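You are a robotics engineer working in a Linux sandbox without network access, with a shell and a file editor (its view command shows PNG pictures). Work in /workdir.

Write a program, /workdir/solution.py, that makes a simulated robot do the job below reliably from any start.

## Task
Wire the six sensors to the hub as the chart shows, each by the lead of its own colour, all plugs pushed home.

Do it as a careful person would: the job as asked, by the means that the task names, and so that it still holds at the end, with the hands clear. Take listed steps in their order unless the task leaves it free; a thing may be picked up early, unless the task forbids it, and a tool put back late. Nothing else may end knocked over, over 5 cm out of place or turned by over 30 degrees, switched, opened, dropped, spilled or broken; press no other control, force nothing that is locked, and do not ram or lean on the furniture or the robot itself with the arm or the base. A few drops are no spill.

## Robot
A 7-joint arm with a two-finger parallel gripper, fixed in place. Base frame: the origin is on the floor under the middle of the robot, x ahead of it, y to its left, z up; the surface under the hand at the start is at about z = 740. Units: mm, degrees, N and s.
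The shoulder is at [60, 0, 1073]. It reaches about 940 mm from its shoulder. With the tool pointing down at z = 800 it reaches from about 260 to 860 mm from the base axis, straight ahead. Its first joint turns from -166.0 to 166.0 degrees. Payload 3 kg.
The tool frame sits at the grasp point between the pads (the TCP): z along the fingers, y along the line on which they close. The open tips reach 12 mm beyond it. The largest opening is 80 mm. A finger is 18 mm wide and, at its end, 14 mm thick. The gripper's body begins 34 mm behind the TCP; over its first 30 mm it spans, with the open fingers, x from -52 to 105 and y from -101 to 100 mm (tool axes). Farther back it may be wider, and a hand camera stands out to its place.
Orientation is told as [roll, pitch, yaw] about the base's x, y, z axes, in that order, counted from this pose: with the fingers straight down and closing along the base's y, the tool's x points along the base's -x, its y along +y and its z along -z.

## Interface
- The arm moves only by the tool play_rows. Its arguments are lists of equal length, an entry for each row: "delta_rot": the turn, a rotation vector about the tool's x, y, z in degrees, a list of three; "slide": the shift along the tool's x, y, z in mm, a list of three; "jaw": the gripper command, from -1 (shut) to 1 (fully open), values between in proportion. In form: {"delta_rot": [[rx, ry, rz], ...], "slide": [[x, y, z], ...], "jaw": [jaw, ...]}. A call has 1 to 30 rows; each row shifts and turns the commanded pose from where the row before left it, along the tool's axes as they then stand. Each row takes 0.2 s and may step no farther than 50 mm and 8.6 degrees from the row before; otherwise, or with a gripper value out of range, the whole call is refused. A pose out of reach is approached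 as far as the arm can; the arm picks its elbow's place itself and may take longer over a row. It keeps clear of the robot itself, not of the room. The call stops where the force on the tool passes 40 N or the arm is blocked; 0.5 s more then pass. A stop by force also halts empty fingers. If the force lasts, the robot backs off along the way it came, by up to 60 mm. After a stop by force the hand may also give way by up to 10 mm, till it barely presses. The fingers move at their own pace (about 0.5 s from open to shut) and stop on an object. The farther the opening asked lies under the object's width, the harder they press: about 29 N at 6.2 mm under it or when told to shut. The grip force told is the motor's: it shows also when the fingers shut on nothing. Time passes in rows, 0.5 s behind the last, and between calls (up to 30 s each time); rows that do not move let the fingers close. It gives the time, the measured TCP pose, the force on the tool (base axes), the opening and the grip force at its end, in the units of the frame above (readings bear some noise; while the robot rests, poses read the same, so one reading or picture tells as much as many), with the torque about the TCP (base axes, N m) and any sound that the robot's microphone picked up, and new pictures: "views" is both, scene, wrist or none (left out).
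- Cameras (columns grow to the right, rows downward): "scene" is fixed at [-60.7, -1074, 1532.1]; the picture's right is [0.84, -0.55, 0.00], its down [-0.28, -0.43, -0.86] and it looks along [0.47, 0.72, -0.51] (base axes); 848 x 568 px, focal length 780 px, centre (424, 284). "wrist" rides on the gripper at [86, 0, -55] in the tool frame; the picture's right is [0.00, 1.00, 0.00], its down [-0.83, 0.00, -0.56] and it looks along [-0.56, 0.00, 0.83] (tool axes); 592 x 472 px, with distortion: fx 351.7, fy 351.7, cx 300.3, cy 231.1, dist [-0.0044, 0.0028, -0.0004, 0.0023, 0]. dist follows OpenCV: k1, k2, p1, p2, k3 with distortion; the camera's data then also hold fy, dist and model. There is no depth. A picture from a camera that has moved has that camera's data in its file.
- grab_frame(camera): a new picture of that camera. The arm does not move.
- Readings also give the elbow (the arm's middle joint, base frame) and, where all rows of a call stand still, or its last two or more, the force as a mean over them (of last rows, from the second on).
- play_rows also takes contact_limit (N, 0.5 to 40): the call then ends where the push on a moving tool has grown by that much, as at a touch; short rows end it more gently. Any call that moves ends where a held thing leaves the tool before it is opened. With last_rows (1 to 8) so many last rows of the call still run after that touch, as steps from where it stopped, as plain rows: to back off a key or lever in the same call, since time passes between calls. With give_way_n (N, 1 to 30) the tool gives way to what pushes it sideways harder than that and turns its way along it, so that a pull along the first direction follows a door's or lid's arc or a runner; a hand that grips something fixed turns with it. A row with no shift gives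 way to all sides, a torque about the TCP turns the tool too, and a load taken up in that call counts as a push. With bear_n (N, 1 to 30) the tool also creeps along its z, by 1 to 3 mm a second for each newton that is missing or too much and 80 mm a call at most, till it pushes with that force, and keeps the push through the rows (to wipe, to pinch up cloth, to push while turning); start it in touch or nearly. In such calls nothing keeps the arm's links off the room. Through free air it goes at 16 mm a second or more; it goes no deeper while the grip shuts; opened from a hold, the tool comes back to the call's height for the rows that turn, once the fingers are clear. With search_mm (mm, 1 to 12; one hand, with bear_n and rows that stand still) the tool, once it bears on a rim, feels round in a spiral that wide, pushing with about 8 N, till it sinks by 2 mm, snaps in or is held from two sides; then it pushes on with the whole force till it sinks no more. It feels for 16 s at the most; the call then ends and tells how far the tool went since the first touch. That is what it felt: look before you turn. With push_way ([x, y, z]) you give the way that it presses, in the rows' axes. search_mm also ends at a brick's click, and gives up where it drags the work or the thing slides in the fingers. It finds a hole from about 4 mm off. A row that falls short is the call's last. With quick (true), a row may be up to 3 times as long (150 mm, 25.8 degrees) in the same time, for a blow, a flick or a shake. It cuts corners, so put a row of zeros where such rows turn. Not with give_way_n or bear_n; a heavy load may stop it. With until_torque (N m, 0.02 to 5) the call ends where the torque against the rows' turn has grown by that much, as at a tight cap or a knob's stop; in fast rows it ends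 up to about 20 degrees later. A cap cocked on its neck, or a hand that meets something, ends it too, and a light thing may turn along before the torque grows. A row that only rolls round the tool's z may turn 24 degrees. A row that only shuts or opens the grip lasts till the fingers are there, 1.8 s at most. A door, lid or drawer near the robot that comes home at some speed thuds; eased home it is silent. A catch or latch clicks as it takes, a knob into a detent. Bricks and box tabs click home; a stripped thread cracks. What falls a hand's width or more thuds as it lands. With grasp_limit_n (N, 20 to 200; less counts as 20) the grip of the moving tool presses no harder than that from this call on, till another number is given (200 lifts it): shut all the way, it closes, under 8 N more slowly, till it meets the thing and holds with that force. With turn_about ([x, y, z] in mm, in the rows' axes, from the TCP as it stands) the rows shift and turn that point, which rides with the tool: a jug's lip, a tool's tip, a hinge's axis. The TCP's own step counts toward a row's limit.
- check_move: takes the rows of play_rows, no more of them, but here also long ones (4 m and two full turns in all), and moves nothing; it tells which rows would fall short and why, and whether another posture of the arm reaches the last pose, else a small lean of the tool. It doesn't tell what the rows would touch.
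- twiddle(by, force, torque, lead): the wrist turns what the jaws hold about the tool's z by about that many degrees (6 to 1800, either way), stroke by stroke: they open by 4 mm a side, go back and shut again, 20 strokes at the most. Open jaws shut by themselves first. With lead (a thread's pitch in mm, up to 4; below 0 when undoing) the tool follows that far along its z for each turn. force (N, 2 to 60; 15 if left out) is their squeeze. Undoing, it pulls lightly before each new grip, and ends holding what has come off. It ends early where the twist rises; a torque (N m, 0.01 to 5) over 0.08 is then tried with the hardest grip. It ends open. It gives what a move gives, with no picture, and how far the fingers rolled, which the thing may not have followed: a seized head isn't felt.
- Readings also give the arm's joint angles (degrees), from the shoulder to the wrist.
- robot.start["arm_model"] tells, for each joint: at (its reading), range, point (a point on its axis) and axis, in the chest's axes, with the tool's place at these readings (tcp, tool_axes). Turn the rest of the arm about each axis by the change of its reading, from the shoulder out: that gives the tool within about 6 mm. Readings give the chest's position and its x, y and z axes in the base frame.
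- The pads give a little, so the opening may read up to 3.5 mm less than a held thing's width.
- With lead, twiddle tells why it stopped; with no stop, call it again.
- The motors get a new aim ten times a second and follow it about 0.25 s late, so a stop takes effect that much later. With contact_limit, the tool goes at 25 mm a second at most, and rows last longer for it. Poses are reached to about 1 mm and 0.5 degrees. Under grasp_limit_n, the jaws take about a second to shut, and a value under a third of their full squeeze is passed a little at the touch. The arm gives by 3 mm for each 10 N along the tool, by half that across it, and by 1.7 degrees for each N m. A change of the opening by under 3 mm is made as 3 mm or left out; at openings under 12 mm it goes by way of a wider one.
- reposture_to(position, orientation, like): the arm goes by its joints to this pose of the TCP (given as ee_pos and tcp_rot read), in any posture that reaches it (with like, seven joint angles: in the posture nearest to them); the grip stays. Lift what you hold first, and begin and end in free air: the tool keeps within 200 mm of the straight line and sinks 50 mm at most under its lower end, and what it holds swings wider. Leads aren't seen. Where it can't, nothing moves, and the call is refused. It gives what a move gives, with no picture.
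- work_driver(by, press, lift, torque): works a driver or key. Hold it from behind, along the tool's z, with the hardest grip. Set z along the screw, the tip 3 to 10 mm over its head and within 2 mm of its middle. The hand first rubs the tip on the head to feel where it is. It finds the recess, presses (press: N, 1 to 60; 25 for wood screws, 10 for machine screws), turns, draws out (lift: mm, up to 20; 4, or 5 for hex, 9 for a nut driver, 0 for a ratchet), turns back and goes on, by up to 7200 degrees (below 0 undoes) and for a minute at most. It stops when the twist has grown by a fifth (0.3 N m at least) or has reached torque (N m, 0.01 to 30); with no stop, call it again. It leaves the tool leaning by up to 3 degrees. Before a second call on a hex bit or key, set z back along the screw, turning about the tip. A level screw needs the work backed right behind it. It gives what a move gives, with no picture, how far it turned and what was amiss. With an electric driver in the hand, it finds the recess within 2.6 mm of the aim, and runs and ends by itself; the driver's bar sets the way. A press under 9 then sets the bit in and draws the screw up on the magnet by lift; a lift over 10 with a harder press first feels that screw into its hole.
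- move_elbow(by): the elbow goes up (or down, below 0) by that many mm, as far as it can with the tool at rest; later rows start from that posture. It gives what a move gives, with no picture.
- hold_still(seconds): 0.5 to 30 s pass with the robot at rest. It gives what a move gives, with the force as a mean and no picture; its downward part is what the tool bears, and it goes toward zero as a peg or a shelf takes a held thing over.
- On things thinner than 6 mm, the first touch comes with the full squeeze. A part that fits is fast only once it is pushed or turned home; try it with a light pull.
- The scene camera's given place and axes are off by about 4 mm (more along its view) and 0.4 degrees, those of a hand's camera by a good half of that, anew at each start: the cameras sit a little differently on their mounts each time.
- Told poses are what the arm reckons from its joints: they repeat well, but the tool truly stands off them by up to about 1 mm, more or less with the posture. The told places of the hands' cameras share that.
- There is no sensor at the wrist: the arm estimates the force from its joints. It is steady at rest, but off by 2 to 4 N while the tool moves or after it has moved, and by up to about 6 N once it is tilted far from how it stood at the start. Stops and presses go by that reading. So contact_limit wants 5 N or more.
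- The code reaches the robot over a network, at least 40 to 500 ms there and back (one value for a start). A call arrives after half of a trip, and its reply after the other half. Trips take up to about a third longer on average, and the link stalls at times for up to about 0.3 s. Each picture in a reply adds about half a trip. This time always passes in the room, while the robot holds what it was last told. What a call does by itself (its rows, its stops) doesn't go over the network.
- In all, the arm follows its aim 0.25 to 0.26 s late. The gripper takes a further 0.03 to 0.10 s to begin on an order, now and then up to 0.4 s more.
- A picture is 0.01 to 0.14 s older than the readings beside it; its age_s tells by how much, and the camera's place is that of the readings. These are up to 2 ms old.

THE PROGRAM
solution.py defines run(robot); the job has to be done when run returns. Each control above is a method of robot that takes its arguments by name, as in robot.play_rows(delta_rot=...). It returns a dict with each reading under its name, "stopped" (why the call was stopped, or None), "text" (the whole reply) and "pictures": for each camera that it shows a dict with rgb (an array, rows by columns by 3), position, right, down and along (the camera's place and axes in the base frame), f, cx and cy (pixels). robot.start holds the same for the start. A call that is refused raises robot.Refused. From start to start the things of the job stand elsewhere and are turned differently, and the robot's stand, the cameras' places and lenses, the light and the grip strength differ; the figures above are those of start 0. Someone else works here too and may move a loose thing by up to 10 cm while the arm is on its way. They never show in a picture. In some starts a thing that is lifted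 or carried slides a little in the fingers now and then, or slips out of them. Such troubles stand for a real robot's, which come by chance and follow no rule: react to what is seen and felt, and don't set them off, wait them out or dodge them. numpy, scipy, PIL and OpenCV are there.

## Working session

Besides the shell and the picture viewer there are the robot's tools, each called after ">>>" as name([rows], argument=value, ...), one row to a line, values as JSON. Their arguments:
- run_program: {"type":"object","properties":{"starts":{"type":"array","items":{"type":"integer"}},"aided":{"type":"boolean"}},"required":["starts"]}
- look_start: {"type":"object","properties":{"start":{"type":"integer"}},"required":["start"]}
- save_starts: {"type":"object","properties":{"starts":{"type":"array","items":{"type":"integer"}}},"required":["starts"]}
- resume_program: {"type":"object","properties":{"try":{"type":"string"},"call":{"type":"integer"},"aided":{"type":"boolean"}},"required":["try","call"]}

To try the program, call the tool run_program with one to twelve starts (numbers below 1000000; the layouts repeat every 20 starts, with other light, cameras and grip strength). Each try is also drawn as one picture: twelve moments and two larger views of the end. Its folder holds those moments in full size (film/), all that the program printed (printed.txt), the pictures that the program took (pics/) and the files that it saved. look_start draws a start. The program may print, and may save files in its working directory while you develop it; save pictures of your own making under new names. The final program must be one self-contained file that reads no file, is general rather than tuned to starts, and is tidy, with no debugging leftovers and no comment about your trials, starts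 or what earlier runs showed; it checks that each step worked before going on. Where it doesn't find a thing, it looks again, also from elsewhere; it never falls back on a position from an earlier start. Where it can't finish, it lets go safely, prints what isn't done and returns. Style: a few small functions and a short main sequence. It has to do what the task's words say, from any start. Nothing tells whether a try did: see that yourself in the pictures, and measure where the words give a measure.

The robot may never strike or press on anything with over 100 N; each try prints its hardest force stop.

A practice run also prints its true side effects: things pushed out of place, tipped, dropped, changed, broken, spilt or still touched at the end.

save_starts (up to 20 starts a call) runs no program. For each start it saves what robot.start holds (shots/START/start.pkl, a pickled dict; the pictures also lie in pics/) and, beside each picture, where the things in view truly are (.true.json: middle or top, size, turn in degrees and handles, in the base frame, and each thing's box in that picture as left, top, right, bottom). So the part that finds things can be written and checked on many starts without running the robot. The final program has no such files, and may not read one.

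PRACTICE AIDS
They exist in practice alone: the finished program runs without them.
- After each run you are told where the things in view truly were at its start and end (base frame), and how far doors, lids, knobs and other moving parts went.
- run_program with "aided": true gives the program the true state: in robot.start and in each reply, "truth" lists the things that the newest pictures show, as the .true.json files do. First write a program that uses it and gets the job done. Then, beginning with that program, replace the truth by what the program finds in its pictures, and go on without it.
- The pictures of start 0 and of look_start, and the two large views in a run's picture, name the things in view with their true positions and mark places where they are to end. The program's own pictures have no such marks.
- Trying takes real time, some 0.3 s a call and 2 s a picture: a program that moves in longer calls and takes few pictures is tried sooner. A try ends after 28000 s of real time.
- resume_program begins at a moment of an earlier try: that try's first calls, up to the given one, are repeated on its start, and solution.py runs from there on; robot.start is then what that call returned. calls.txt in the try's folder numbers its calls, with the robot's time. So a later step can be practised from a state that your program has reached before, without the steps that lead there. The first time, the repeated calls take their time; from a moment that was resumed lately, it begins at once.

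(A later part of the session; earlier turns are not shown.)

View /workdir/v/scene0.png

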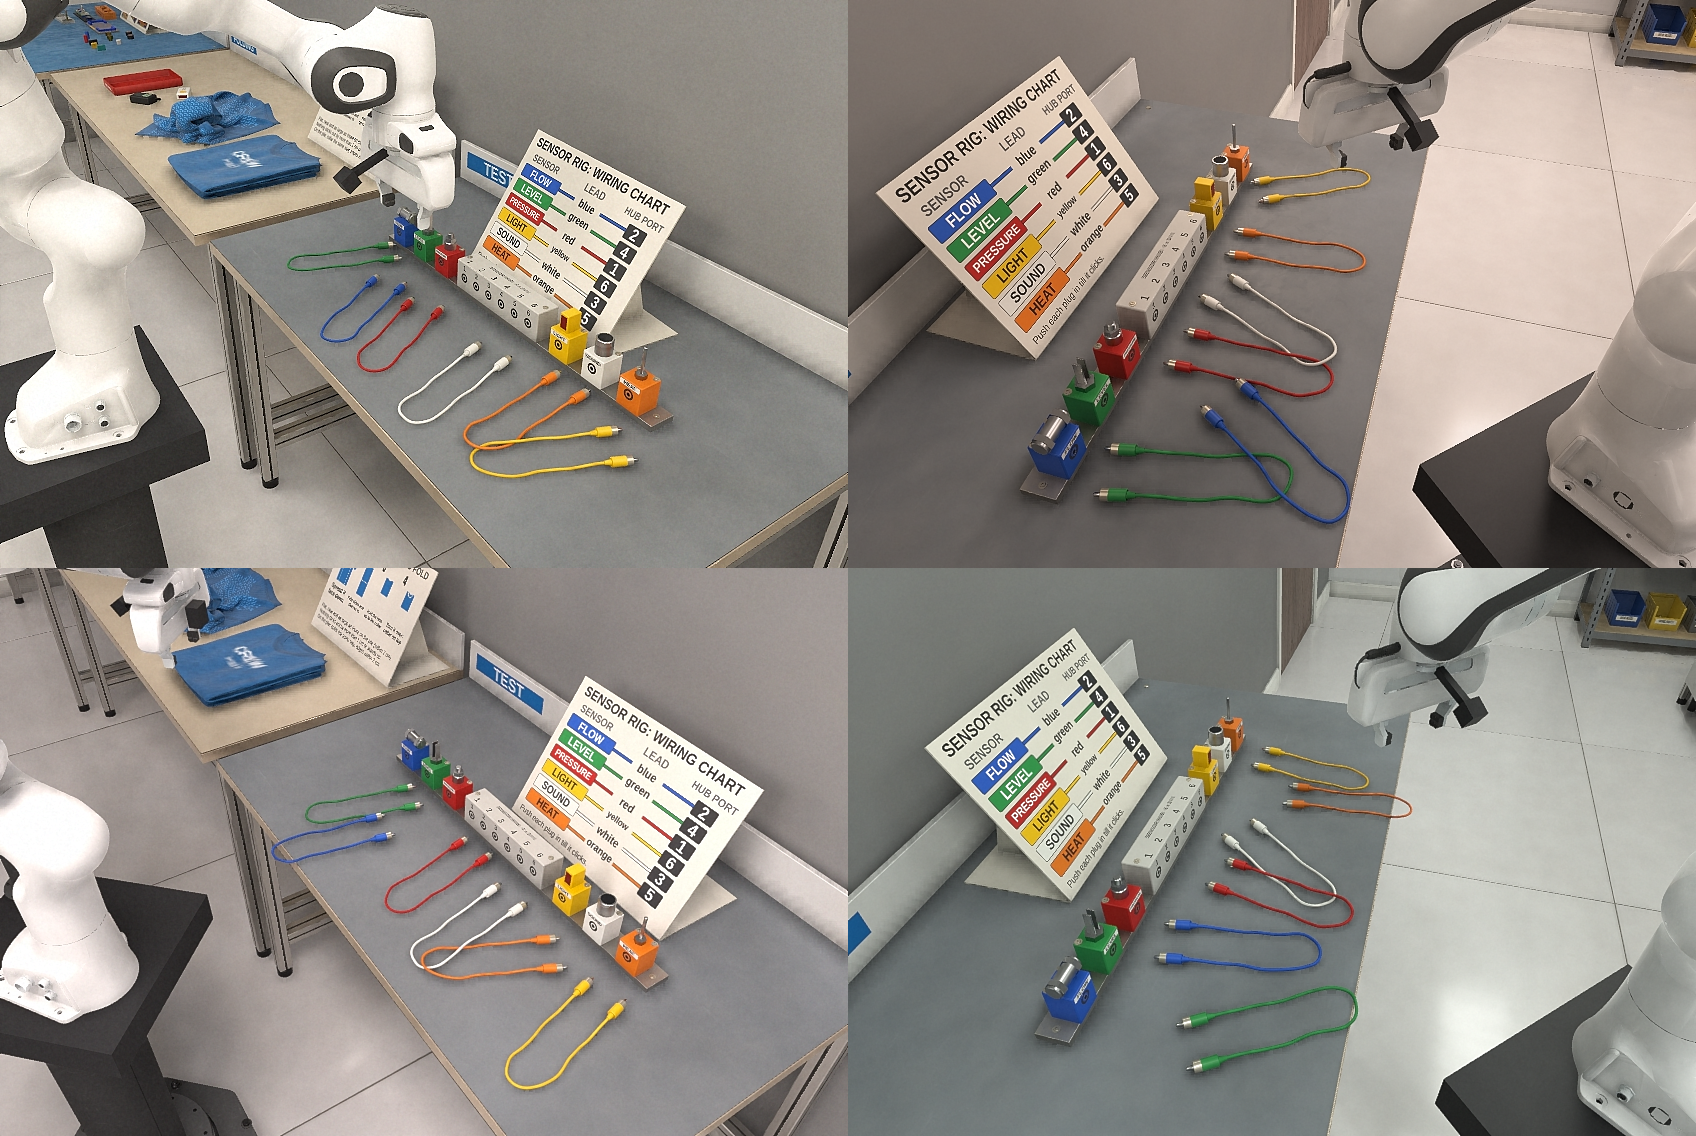

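View /workdir/v/wrist0.png

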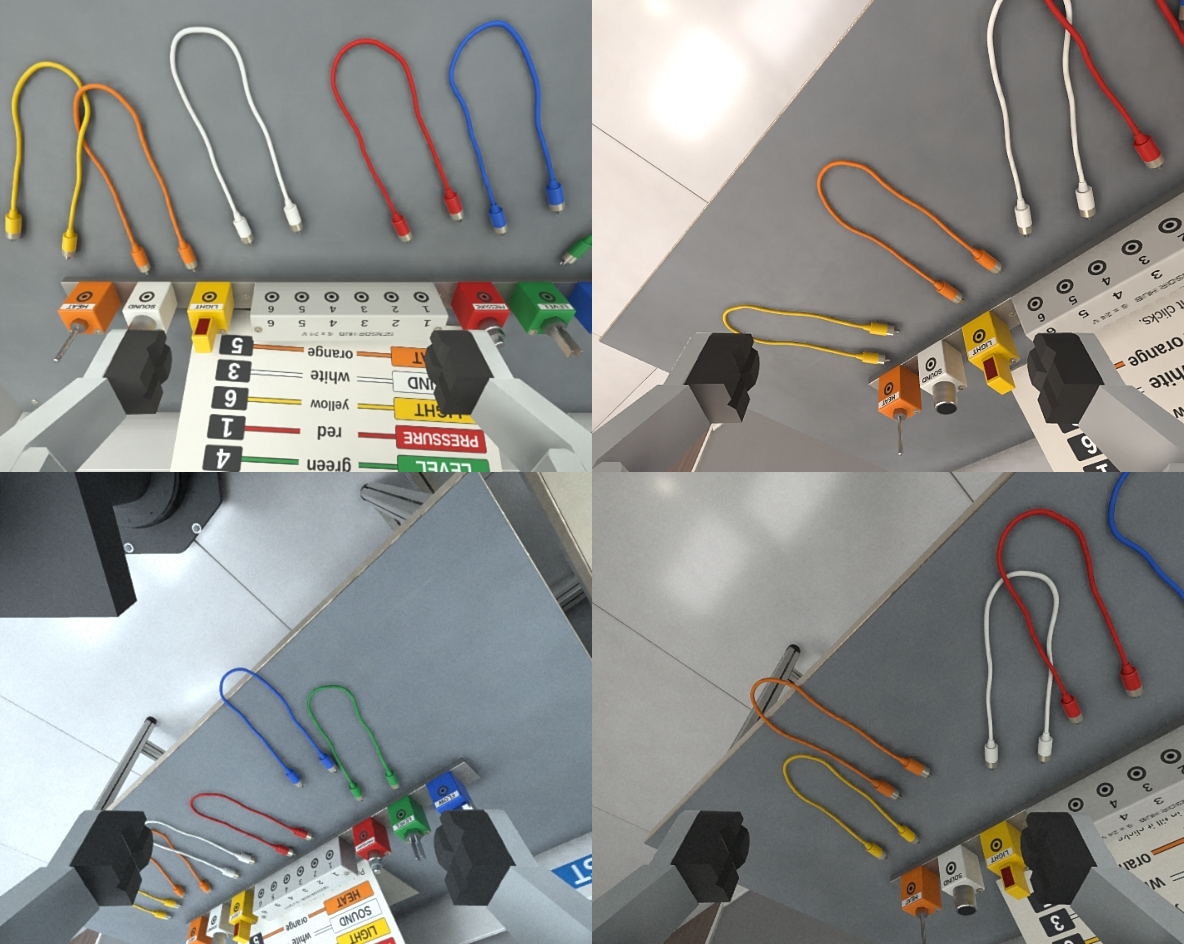

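View /workdir/v/scene1.png

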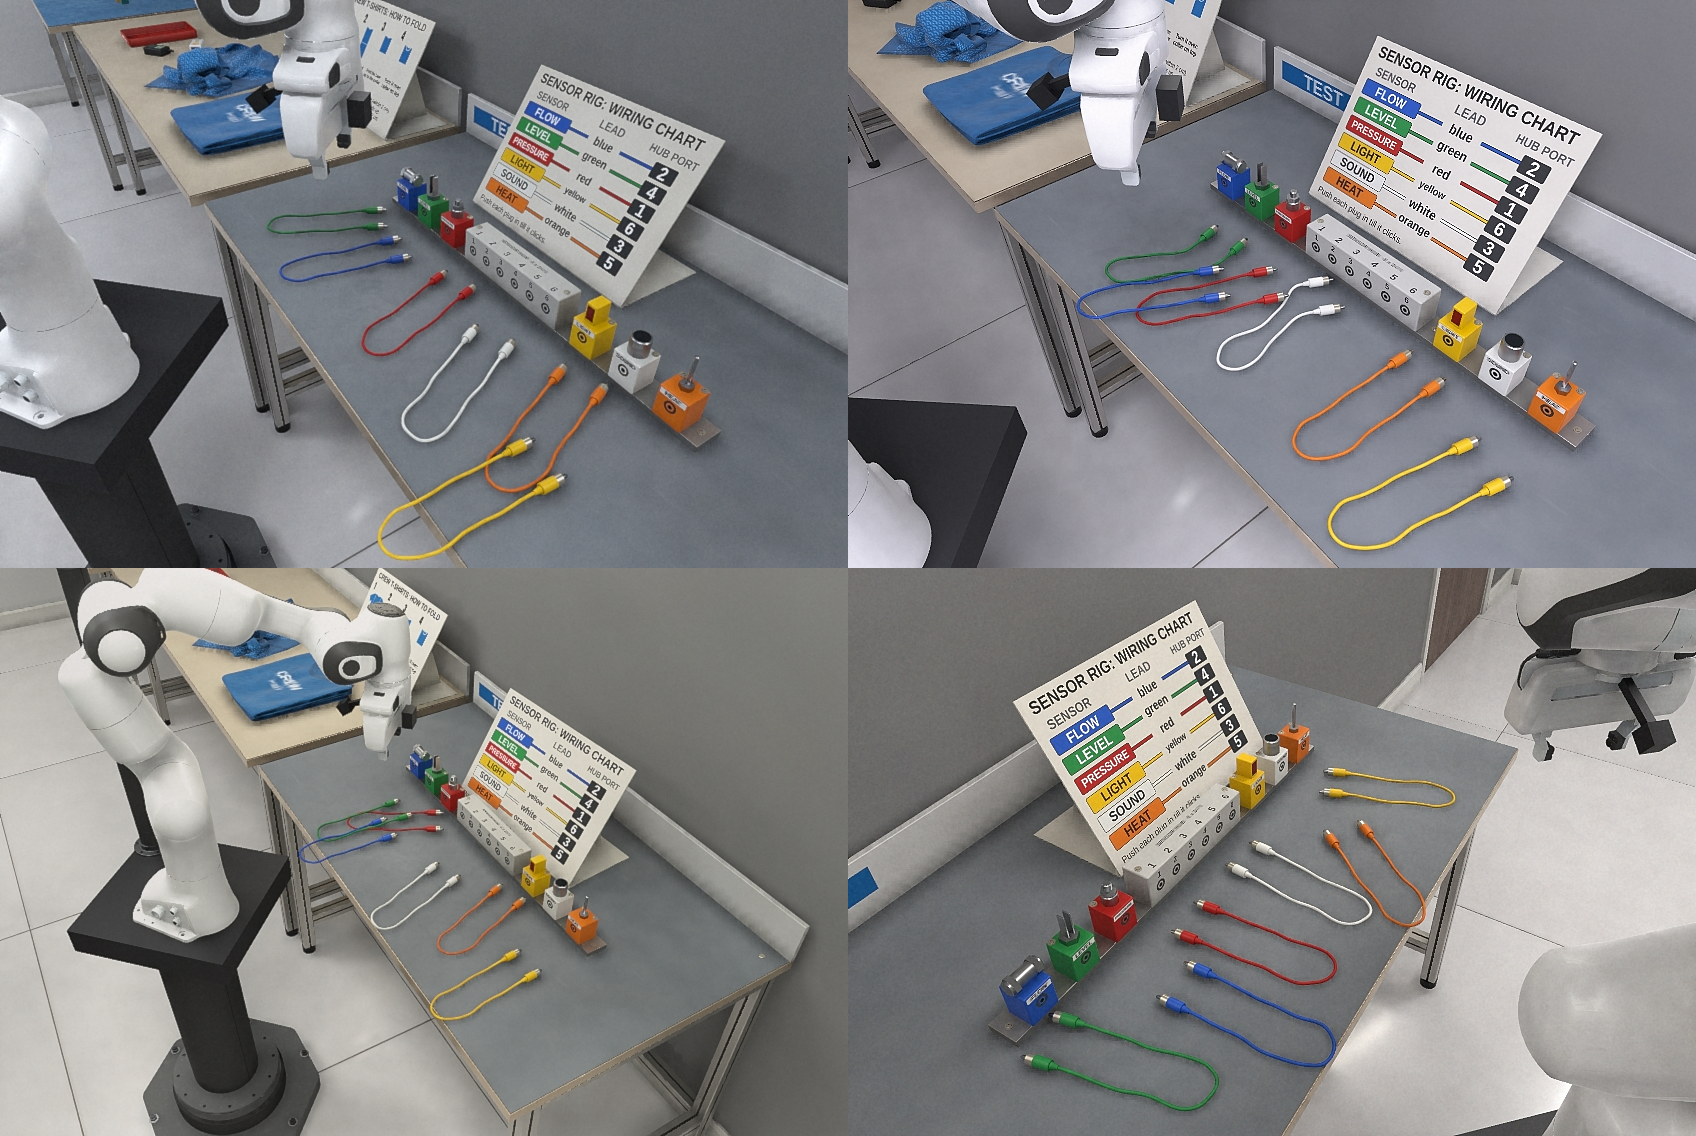

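View /workdir/v/scene2.png

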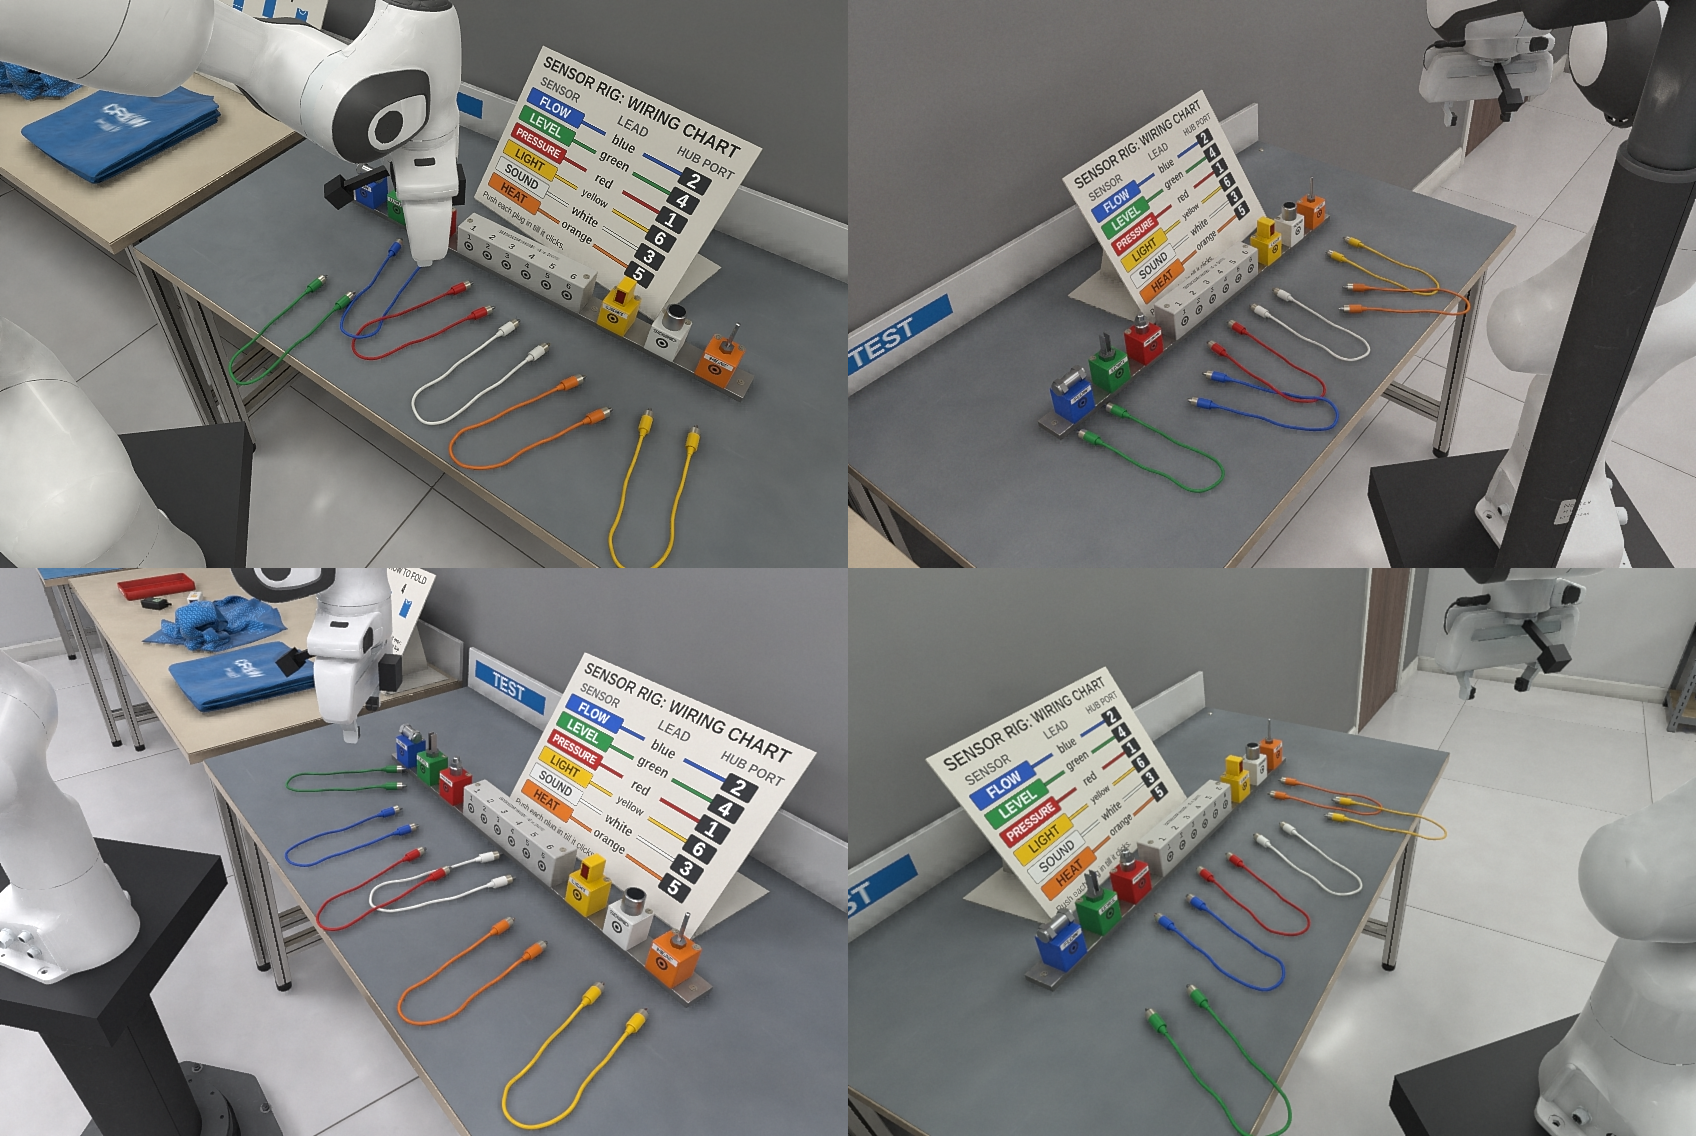

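View /workdir/v/scene3.png

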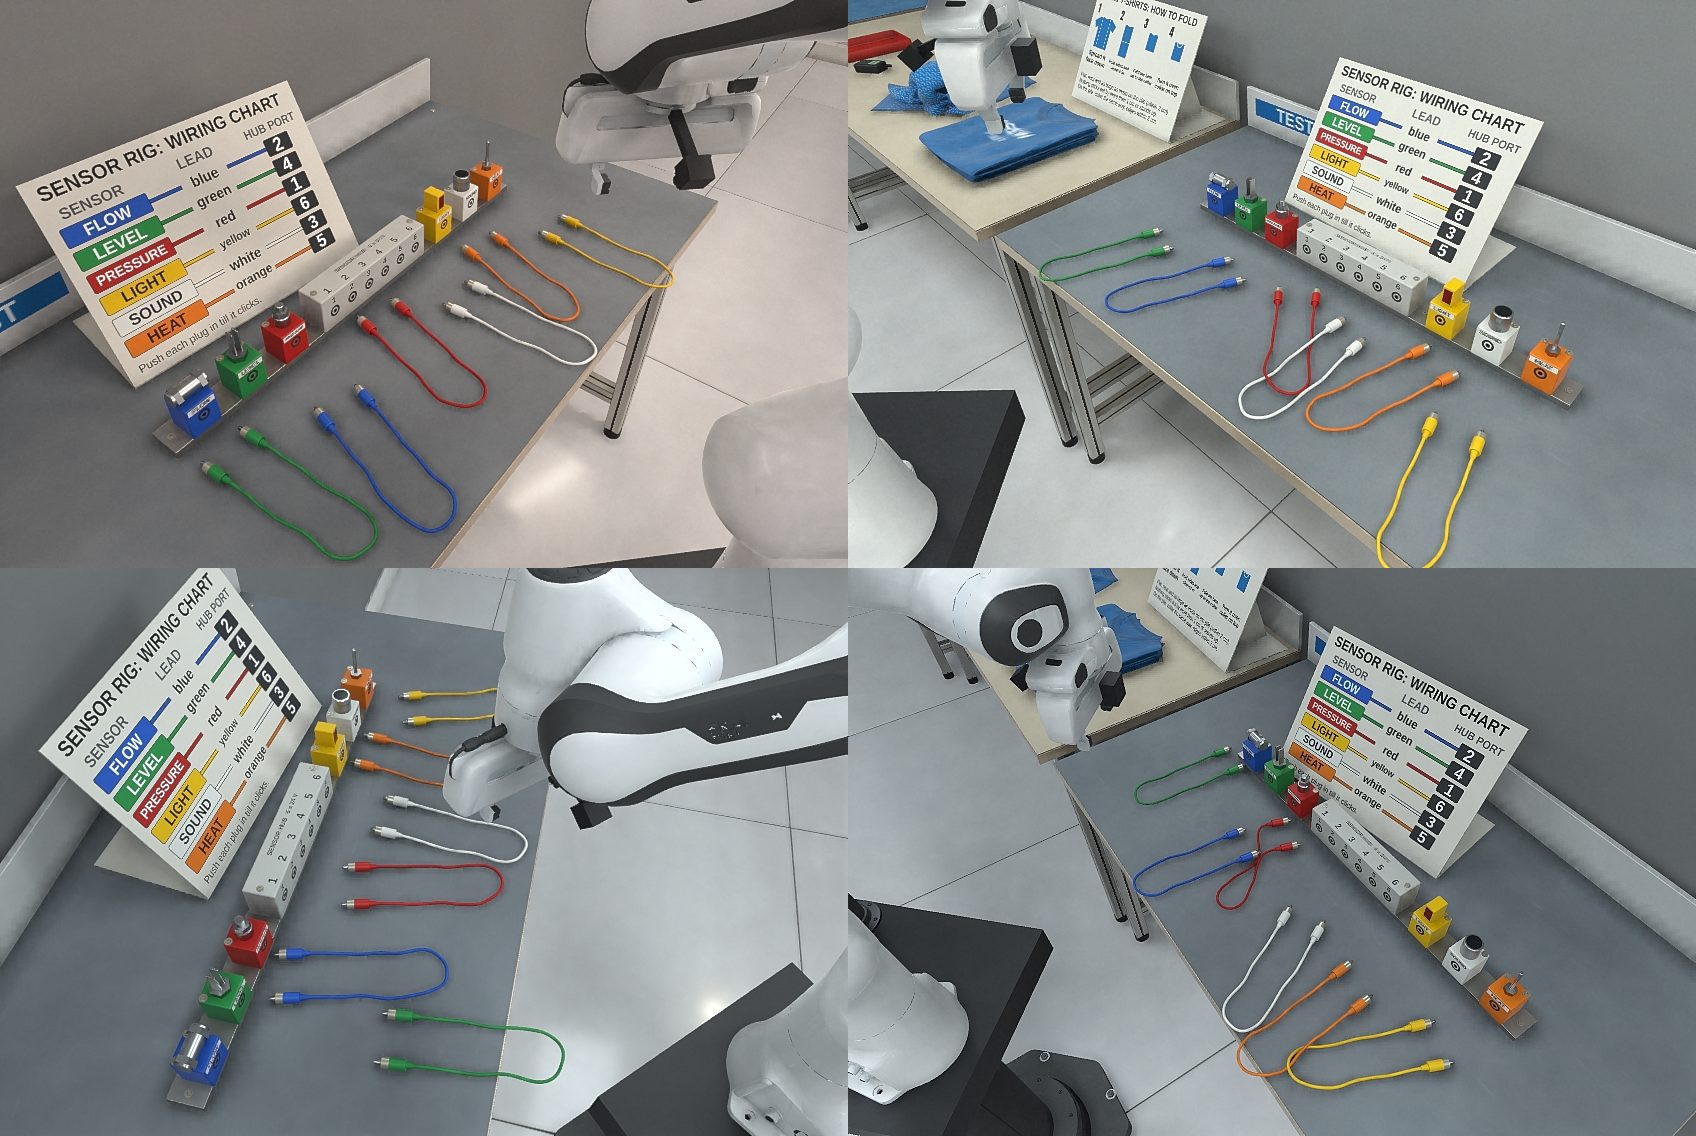

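View /workdir/v/scene4.png

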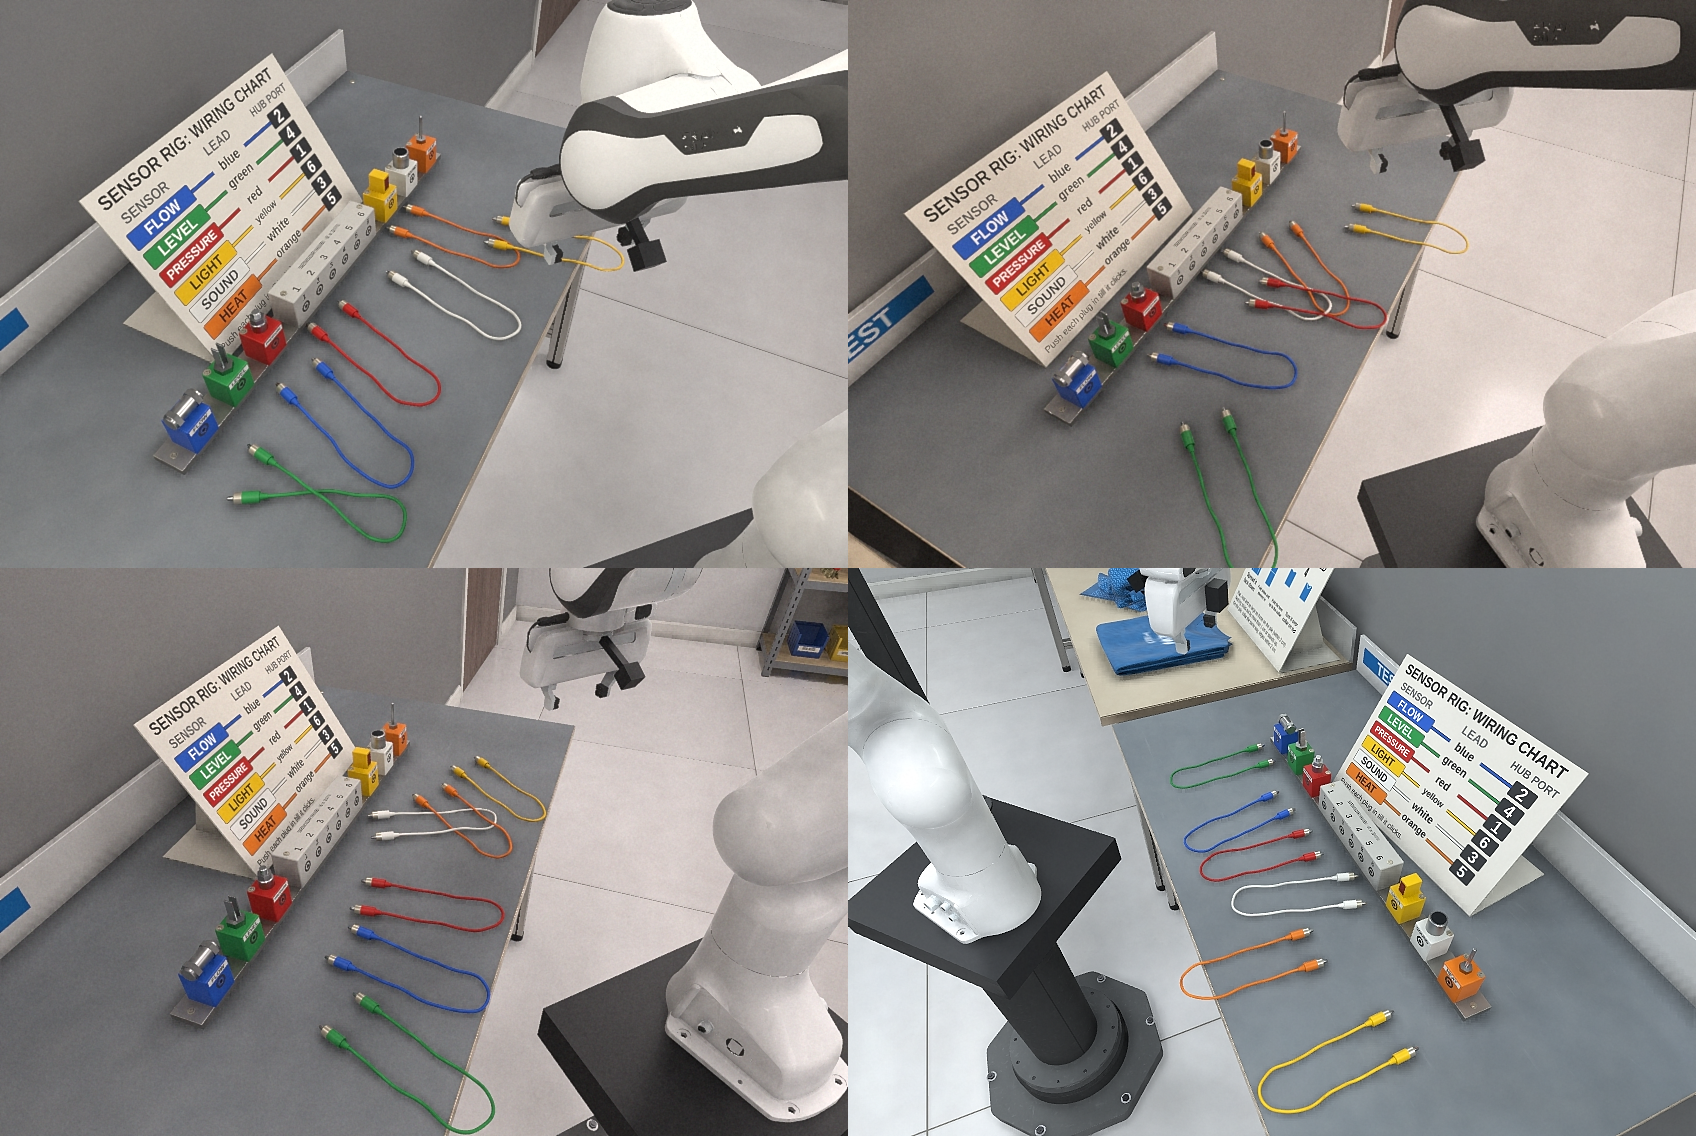

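```bash
cd /workdir; python3 -c "
import pickle,json,numpy as np
for i in range(20):
    d=pickle.load(open(f'shots/{i}/start.pkl','rb'))
    print(i,d['ee_pos'],d['tcp_rot'],d['joint angles'],d['chest position'],d['arm_model']['point'][0], d['pictures']['wrist']['f'],d['pictures']['wrist']['dist'],d['pictures']['wrist']['rgb'].shape, d['pictures']['scene']['position'])
    seen=set()
    for c in ['scene','wrist']:
        for t in json.load(open(f'shots/{i}/pics/000_{c}.true.json'))['things']:
            if 'lead' not in t['name']: seen.add((t['name'][:3],tuple(int(x) for x in t['centre']),int(t.get('yaw'))+90))
    print('   ',sorted(seen,key=lambda s:-s[1][1]))
"
```

```text
0 [492.9, -179.8, 1047.2] [0.1, 0.0, 0.0] [22.4, -16.4, -43.2, 135.4, -13.2, 57.5, -12.4] [0.0, -0.0, 1072.9] [60.0, 0.0, 0.0] 351.7 [-0.0044  0.0028 -0.0004  0.0023  0.    ] (472, 592, 3) [  -60.7 -1074.   1532.1]
    [('gre', (701, 234, 747), -21), ('gre', (678, 174, 747), -21), ('blu', (599, 115, 747), 30), ('blu', (631, 59, 747), 30), ('red', (611, 1, 747), 29), ('red', (643, -54, 747), 29), ('whi', (627, -187, 747), 16), ('whi', (645, -248, 747), 16), ('yel', (667, -472, 747), -23), ('yel', (639, -530, 747), -25)]
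1 [453.6, 125.8, 1017.8] [0.0, 0.0, 0.0] [17.6, -19.4, 0.1, 147.8, 0.1, 51.6, 17.7] [0.0, -0.0, 1073.0] [60.0, 0.0, 0.0] 351.7 [-0.0044  0.0028 -0.0004  0.0023  0.    ] (472, 592, 3) [-124.4  587.8 1455.6]
    [('gre', (303, 568, 747), 60), ('gre', (358, 537, 747), 58), ('red', (451, 421, 747), 48), ('blu', (350, 417, 748), 14), ('red', (495, 372, 747), 45), ('blu', (369, 355, 747), 16), ('whi', (549, 329, 747), 25), ('whi', (571, 268, 747), 20), ('yel', (749, 111, 747), 78), ('yel', (811, 98, 747), 78)]
2 [90.9, 438.0, 1111.5] [0.1, 0.1, 0.0] [71.8, -21.1, 12.8, 134.3, 5.1, 66.3, 81.7] [0.0, 0.1, 1073.0] [60.0, 0.0, 0.0] 351.7 [-0.0044  0.0028 -0.0004  0.0023  0.    ] (472, 592, 3) [ 753.1 -680.  1747.1]
    [('gre', (442, 595, 747), 27), ('gre', (471, 538, 747), 27), ('blu', (403, 486, 747), 32), ('red', (586, 446, 747), 56), ('blu', (437, 432, 747), 32), ('red', (639, 410, 747), 56), ('whi', (667, 332, 747), 55), ('whi', (718, 294, 747), 52), ('yel', (844, 145, 747), 58), ('yel', (898, 110, 747), 58)]
3 [482.2, 53.7, 1019.2] [0.0, 0.0, 0.0] [6.6, -17.3, 0.7, 145.5, 0.2, 51.7, 7.1] [0.2, 0.1, 1073.1] [60.0, 0.0, 0.0] 351.7 [-0.0044  0.0028 -0.0004  0.0023  0.    ] (472, 592, 3) [ -52.7  579.  1444.3]
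    [('gre', (323, 458, 747), 77), ('gre', (386, 444, 747), 77), ('blu', (496, 431, 747), 55), ('blu', (548, 394, 747), 55), ('red', (588, 310, 747), 34), ('red', (624, 257, 748), 34), ('whi', (682, 241, 747), 10), ('whi', (694, 178, 747), 10), ('yel', (854, 80, 747), 38), ('yel', (895, 31, 747), 39)]
4 [390.3, 208.7, 1034.7] [0.1, -0.1, 0.0] [32.5, -25.1, -0.2, 150.1, -0.1, 54.9, 32.3] [0.0, 0.1, 1073.0] [60.0, 0.0, 0.0] 351.7 [-0.0044  0.0028 -0.0004  0.0023  0.    ] (472, 592, 3) [ 669.  -505.3 1390.3]
    [('gre', (339, 543, 747), 17), ('gre', (358, 482, 747), 17), ('blu', (399, 439, 747), 31), ('blu', (432, 384, 747), 31), ('red', (513, 343, 747), 62), ('red', (569, 313, 747), 62), ('whi', (590, 209, 747), 70), ('whi', (650, 187, 747), 70), ('yel', (685, 8, 748), 42), ('yel', (727, -40, 747), 42)]
5 [358.5, 326.8, 1091.1] [-0.1, 0.0, 0.1] [47.4, -19.0, 0.2, 135.9, 0.0, 63.1, 47.5] [-0.0, -0.0, 1073.0] [60.0, 0.0, 0.0] 351.7 [-0.0044  0.0028 -0.0004  0.0023  0.    ] (472, 592, 3) [ 548.  -312.1 1504.6]
    [('gre', (380, 596, 747), 59), ('gre', (434, 563, 747), 59), ('red', (480, 503, 747), 20), ('blu', (392, 499, 747), 16), ('whi', (572, 485, 747), 16), ('red', (502, 443, 747), 20), ('blu', (409, 438, 747), 16), ('whi', (590, 423, 747), 16), ('yel', (767, 190, 747), 29), ('yel', (798, 134, 747), 29)]
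6 [404.9, 266.5, 1069.5] [-0.1, 0.0, 0.1] [35.5, -19.0, 2.1, 139.3, 0.7, 59.9, 37.1] [-0.1, -0.0, 1073.2] [60.0, 0.0, 0.0] 351.7 [-0.0044  0.0028 -0.0004  0.0023  0.    ] (472, 592, 3) [  825.5 -1028.   1942.5]
    [('gre', (337, 469, 748), 46), ('red', (450, 459, 747), 13), ('gre', (385, 424, 748), 42), ('red', (466, 397, 747), 14), ('blu', (328, 388, 747), 45), ('blu', (370, 338, 747), 42), ('whi', (498, 260, 747), 63), ('whi', (555, 230, 747), 63), ('yel', (723, 45, 747), 49), ('yel', (771, 3, 747), 49)]
7 [420.8, -130.9, 1062.6] [0.0, 0.0, 0.0] [-18.6, -28.4, -1.3, 148.4, -0.7, 60.0, -19.4] [0.0, -0.0, 1073.0] [60.0, 0.0, 0.0] 351.7 [-0.0044  0.0028 -0.0004  0.0023  0.    ] (472, 592, 3) [-151.8  371.8 1500.5]
    [('gre', (367, 534, 747), 58), ('gre', (421, 500, 747), 58), ('blu', (412, 366, 747), 48), ('red', (523, 331, 747), 50), ('blu', (460, 322, 747), 48), ('red', (572, 290, 747), 50), ('whi', (640, 231, 747), 41), ('whi', (682, 183, 747), 41), ('yel', (795, 25, 747), 66), ('yel', (854, -1, 747), 66)]
8 [422.7, 283.5, 1013.2] [0.0, 0.0, -0.1] [37.9, -10.6, 0.1, 139.8, 0.0, 50.9, 38.1] [-0.1, 0.1, 1073.0] [60.0, 0.0, 0.0] 351.7 [-0.0044  0.0028 -0.0004  0.0023  0.    ] (472, 592, 3) [ 355.7 -325.1 1538.8]
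    [('blu', (408, 545, 747), 58), ('blu', (461, 511, 747), 52), ('gre', (267, 472, 747), 45), ('red', (507, 431, 747), 23), ('gre', (313, 427, 747), 45), ('red', (532, 372, 747), 21), ('whi', (568, 335, 747), 33), ('whi', (603, 281, 747), 33), ('yel', (722, 139, 747), 57), ('yel', (776, 104, 747), 57)]
9 [526.4, -32.2, 1112.9] [0.0, 0.0, 0.0] [-2.6, -15.5, -1.2, 129.4, -0.4, 66.2, -3.7] [0.0, 0.1, 1073.1] [60.0, 0.0, 0.0] 351.7 [-0.0044  0.0028 -0.0004  0.0023  0.    ] (472, 592, 3) [-554.6  480.7 1641.7]
    [('gre', (285, 623, 747), 50), ('gre', (334, 582, 747), 50), ('blu', (328, 448, 747), 63), ('blu', (385, 418, 747), 62), ('red', (453, 410, 747), 35), ('red', (503, 369, 747), 38), ('whi', (544, 322, 747), 39), ('whi', (584, 272, 747), 39), ('yel', (691, 144, 747), 42), ('yel', (734, 98, 747), 42)]
10 [439.9, 204.5, 1036.6] [0.0, 0.0, 0.0] [26.9, -17.7, 1.4, 143.1, 0.5, 54.5, 27.9] [0.0, 0.1, 1073.2] [60.0, 0.0, 0.0] 351.7 [-0.0044  0.0028 -0.0004  0.0023  0.    ] (472, 592, 3) [ 692.4 -533.4 1415.9]
    [('gre', (382, 544, 747), 15), ('gre', (399, 483, 747), 15), ('blu', (414, 396, 747), 42), ('blu', (457, 348, 747), 42), ('whi', (612, 302, 747), 32), ('red', (488, 283, 747), 52), ('whi', (641, 244, 747), 36), ('red', (540, 242, 747), 51), ('yel', (788, 45, 747), 59), ('yel', (843, 12, 747), 59)]
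11 [487.1, -83.0, 1069.2] [0.0, 0.0, 0.0] [-8.9, -19.2, -2.0, 139.5, -0.8, 59.8, -10.4] [-0.0, -0.1, 1072.9] [60.0, 0.0, 0.0] 351.7 [-0.0044  0.0028 -0.0004  0.0023  0.    ] (472, 592, 3) [-171.8  481.  1357.2]
    [('gre', (332, 471, 747), 20), ('blu', (516, 425, 747), 27), ('gre', (354, 411, 747), 20), ('blu', (545, 368, 747), 27), ('red', (613, 337, 747), 21), ('red', (636, 277, 747), 21), ('whi', (677, 212, 747), 20), ('whi', (699, 151, 747), 20), ('yel', (704, 47, 747), 51), ('yel', (755, 8, 748), 50)]
12 [428.5, 33.1, 1065.8] [0.0, 0.0, 0.1] [5.0, -31.5, 0.1, 150.3, 0.1, 61.2, 5.0] [0.1, -0.1, 1072.9] [60.0, 0.0, 0.0] 351.7 [-0.0044  0.0028 -0.0004  0.0023  0.    ] (472, 592, 3) [-173.7  356.2 1473.1]
    [('gre', (332, 545, 747), 49), ('gre', (380, 503, 747), 49), ('blu', (395, 411, 747), 30), ('blu', (428, 356, 747), 30), ('red', (563, 344, 747), 32), ('red', (596, 290, 747), 32), ('whi', (579, 205, 747), 49), ('whi', (627, 162, 747), 49), ('yel', (740, 11, 747), 42), ('yel', (783, -36, 747), 42)]
13 [196.5, 378.8, 1097.4] [0.0, 0.1, 0.0] [69.3, -26.7, 0.8, 141.8, 0.5, 64.9, 69.7] [-0.1, 0.0, 1073.1] [60.0, 0.0, 0.0] 351.7 [-0.0044  0.0028 -0.0004  0.0023  0.    ] (472, 592, 3) [ 513.6 -403.2 1421.9]
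    [('gre', (310, 603, 747), 24), ('gre', (336, 544, 747), 24), ('blu', (448, 508, 747), 20), ('blu', (470, 447, 747), 20), ('red', (549, 409, 747), 85), ('red', (612, 404, 747), 80), ('whi', (637, 336, 748), 41), ('whi', (663, 285, 747), 47), ('yel', (744, 133, 747), 59), ('yel', (799, 101, 747), 59)]
14 [431.6, 171.5, 1020.5] [0.0, -0.2, 0.1] [24.3, -20.4, 0.5, 148.3, 0.1, 52.0, 24.6] [0.0, -0.2, 1072.8] [60.0, 0.0, 0.0] 351.7 [-0.0044  0.0028 -0.0004  0.0023  0.    ] (472, 592, 3) [  78.   524.6 1604.1]
    [('blu', (476, 484, 747), 61), ('blu', (532, 453, 747), 61), ('gre', (327, 409, 747), 52), ('gre', (378, 370, 747), 52), ('red', (553, 336, 747), 60), ('red', (609, 305, 747), 60), ('whi', (644, 239, 747), 42), ('whi', (687, 191, 747), 42), ('yel', (825, 73, 747), 66), ('yel', (883, 47, 747), 66)]
15 [253.9, 419.2, 1041.4] [0.0, 0.0, 0.0] [64.5, -12.7, 0.7, 137.4, 0.2, 55.3, 65.1] [-0.0, -0.0, 1073.0] [60.0, 0.0, 0.0] 351.7 [-0.0044  0.0028 -0.0004  0.0023  0.    ] (472, 592, 3) [ 645.6 -245.8 1624.3]
    [('gre', (362, 705, 747), 41), ('gre', (404, 657, 747), 41), ('red', (521, 526, 747), 26), ('blu', (441, 482, 747), 36), ('red', (549, 468, 747), 26), ('blu', (479, 431, 747), 36), ('whi', (567, 313, 747), 72), ('whi', (628, 293, 747), 72), ('yel', (802, 156, 747), 24), ('yel', (830, 99, 747), 21)]
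16 [414.1, 68.7, 1015.1] [0.0, 0.0, 0.0] [11.0, -29.3, 0.0, 156.6, 0.0, 52.7, 11.0] [0.3, 0.0, 1073.0] [60.0, 0.0, 0.0] 351.7 [-0.0044  0.0028 -0.0004  0.0023  0.    ] (472, 592, 3) [ -68.8  423.5 1549.5]
    [('gre', (373, 521, 748), 257), ('gre', (428, 495, 747), 218), ('blu', (512, 446, 747), 26), ('blu', (540, 388, 747), 26), ('red', (609, 381, 747), 29), ('red', (640, 325, 747), 29), ('whi', (679, 231, 747), 32), ('whi', (713, 177, 747), 32), ('yel', (702, 43, 747), 55), ('yel', (755, 6, 747), 55)]
17 [399.4, 94.9, 1098.4] [0.0, 0.0, 0.0] [14.7, -36.6, 0.8, 149.0, 0.5, 67.5, 15.1] [-0.1, 0.1, 1073.0] [60.0, 0.0, 0.0] 351.7 [-0.0044  0.0028 -0.0004  0.0023  0.    ] (472, 592, 3) [-109.4  436.2 1534.7]
    [('blu', (439, 447, 747), 56), ('gre', (295, 436, 747), 5), ('blu', (492, 411, 747), 56), ('gre', (301, 372, 747), 5), ('whi', (588, 330, 747), 44), ('whi', (628, 281, 747), 40), ('red', (503, 267, 748), 63), ('red', (543, 232, 749), 56), ('yel', (629, 31, 747), 56), ('yel', (682, -4, 747), 56)]
18 [458.4, -6.5, 1018.3] [0.0, 0.1, -0.1] [-0.3, -22.2, -0.7, 150.2, -0.4, 52.1, -0.5] [-0.1, -0.1, 1073.1] [60.0, 0.0, 0.0] 351.7 [-0.0044  0.0028 -0.0004  0.0023  0.    ] (472, 592, 3) [-182.5  553.4 1410. ]
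    [('gre', (240, 483, 747), 27), ('blu', (349, 436, 747), 39), ('gre', (269, 426, 747), 27), ('blu', (389, 386, 747), 39), ('red', (430, 366, 747), 53), ('red', (481, 328, 747), 53), ('whi', (587, 268, 747), 73), ('whi', (649, 249, 747), 71), ('yel', (717, 47, 747), 10), ('yel', (728, -16, 747), 10)]
19 [303.9, 377.8, 1122.4] [-0.1, 0.0, 0.0] [57.2, -19.0, 0.0, 131.2, 0.0, 67.8, 57.2] [-0.1, -0.0, 1073.1] [60.0, 0.0, 0.0] 351.7 [-0.0044  0.0028 -0.0004  0.0023  0.    ] (472, 592, 3) [ 740.6 -374.8 1542.9]
    [('gre', (307, 584, 747), 46), ('gre', (353, 540, 747), 46), ('blu', (402, 442, 747), 54), ('blu', (454, 405, 747), 54), ('red', (504, 363, 747), 40), ('red', (544, 314, 747), 40), ('whi', (620, 289, 747), 29), ('whi', (651, 233, 747), 29), ('yel', (751, 41, 747), 48), ('yel', (799, -2, 747), 48)]
```

```bash
cd /workdir; mkdir -p dev; cat > dev/base.py <<'EOF'
import numpy as np, cv2, pickle, time
from scipy.spatial.transform import Rotation as Rot
R0=np.diag([-1.,1,-1])
def ori(yaw,lean,roll=0): return Rot.from_euler('xyz',[roll,-lean,yaw],degrees=True).as_matrix()@R0
class Arm:
    def __init__(s,robot):
        s.r=robot; s.jaw=1.; s.n=0; s.take(robot.start)
    def take(s,o):
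        s.o=o; s.p=np.array(o['ee_pos'],float); s.R=Rot.from_euler('xyz',o['tcp_rot'],degrees=True).as_matrix()@R0
        return o
    def rows(s,p,R,step=40,turn=7):
        rv=Rot.from_matrix(s.R.T@R).as_rotvec(); d=np.array(p,float)-s.p
        n=int(max(1,np.ceil(np.linalg.norm(d)/step),np.ceil(np.degrees(np.linalg.norm(rv))/turn)))
        return [list(map(float,np.degrees(rv)/n))]*n,[list(map(float,(s.R@Rot.from_rotvec(rv*i/n).as_matrix()).T@d/n)) for i in range(n)]
    def go(s,p,R,jaw=None,step=40,**k):
        if jaw is not None: s.jaw=jaw
        a,b=s.rows(p,R,step)
        for i in range(0,len(a),30):
            o=s.take(s.r.play_rows(delta_rot=a[i:i+30],slide=b[i:i+30],jaw=[s.jaw]*len(a[i:i+30]),**k))
        print('go',np.round(p,1),'->',o['t'],o['ee_pos'],o['tcp_rot'],o['contact_force'],o['grip_width'],o['grip_force'],o['stopped'])
        return o
    def snap(s,cam='wrist'):
        o=s.r.grab_frame(camera=cam); s.n+=1
        pickle.dump(dict(o,p=s.p,R=s.R),open(f'snap{s.n:02d}.pkl','wb'))
        return o
EOF
cat dev/base.py > solution.py; cat >> solution.py <<'EOF'
def run(robot):
    a=Arm(robot)
    print([t['name'] for t in robot.start['truth']])
    t0=time.time()
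    for y in (-400,-280,-140,0,120):
        a.go([660,y,810],ori(0,20)); o=a.snap()
        print([t['name'] for t in o['truth']])
    print(o['text'],o.keys())
    a.snap('scene')
    for y in (60,-140,-340):
        a.go([560,y,860],ori(0,30)); o=a.snap()
    a.go([560,-340,900],ori(0,0)); a.snap('scene')
    c=np.array([645,-248,747.5]); u=np.array([np.cos(np.radians(16)),np.sin(np.radians(16)),0])
    g=c-2*u+[0,0,6]
    a.go(g+[0,0,80],ori(16,0),jaw=-0.1); a.snap()
    a.go(g+[0,0,40],ori(16,18),jaw=-0.1); a.snap()
    a.go(g+[0,0,-8],ori(16,18),contact_limit=6); a.snap(); a.snap('scene')
    print(a.o['text'])
    a.go(a.p+[0,0,1.5],ori(16,18))
    a.go(a.p,a.R,jaw=-1); a.snap()
    a.go(a.p+[0,0,40],ori(0,18)); a.snap(); a.snap('scene')
    print(time.time()-t0)
EOF
```

```text
(no output)
```

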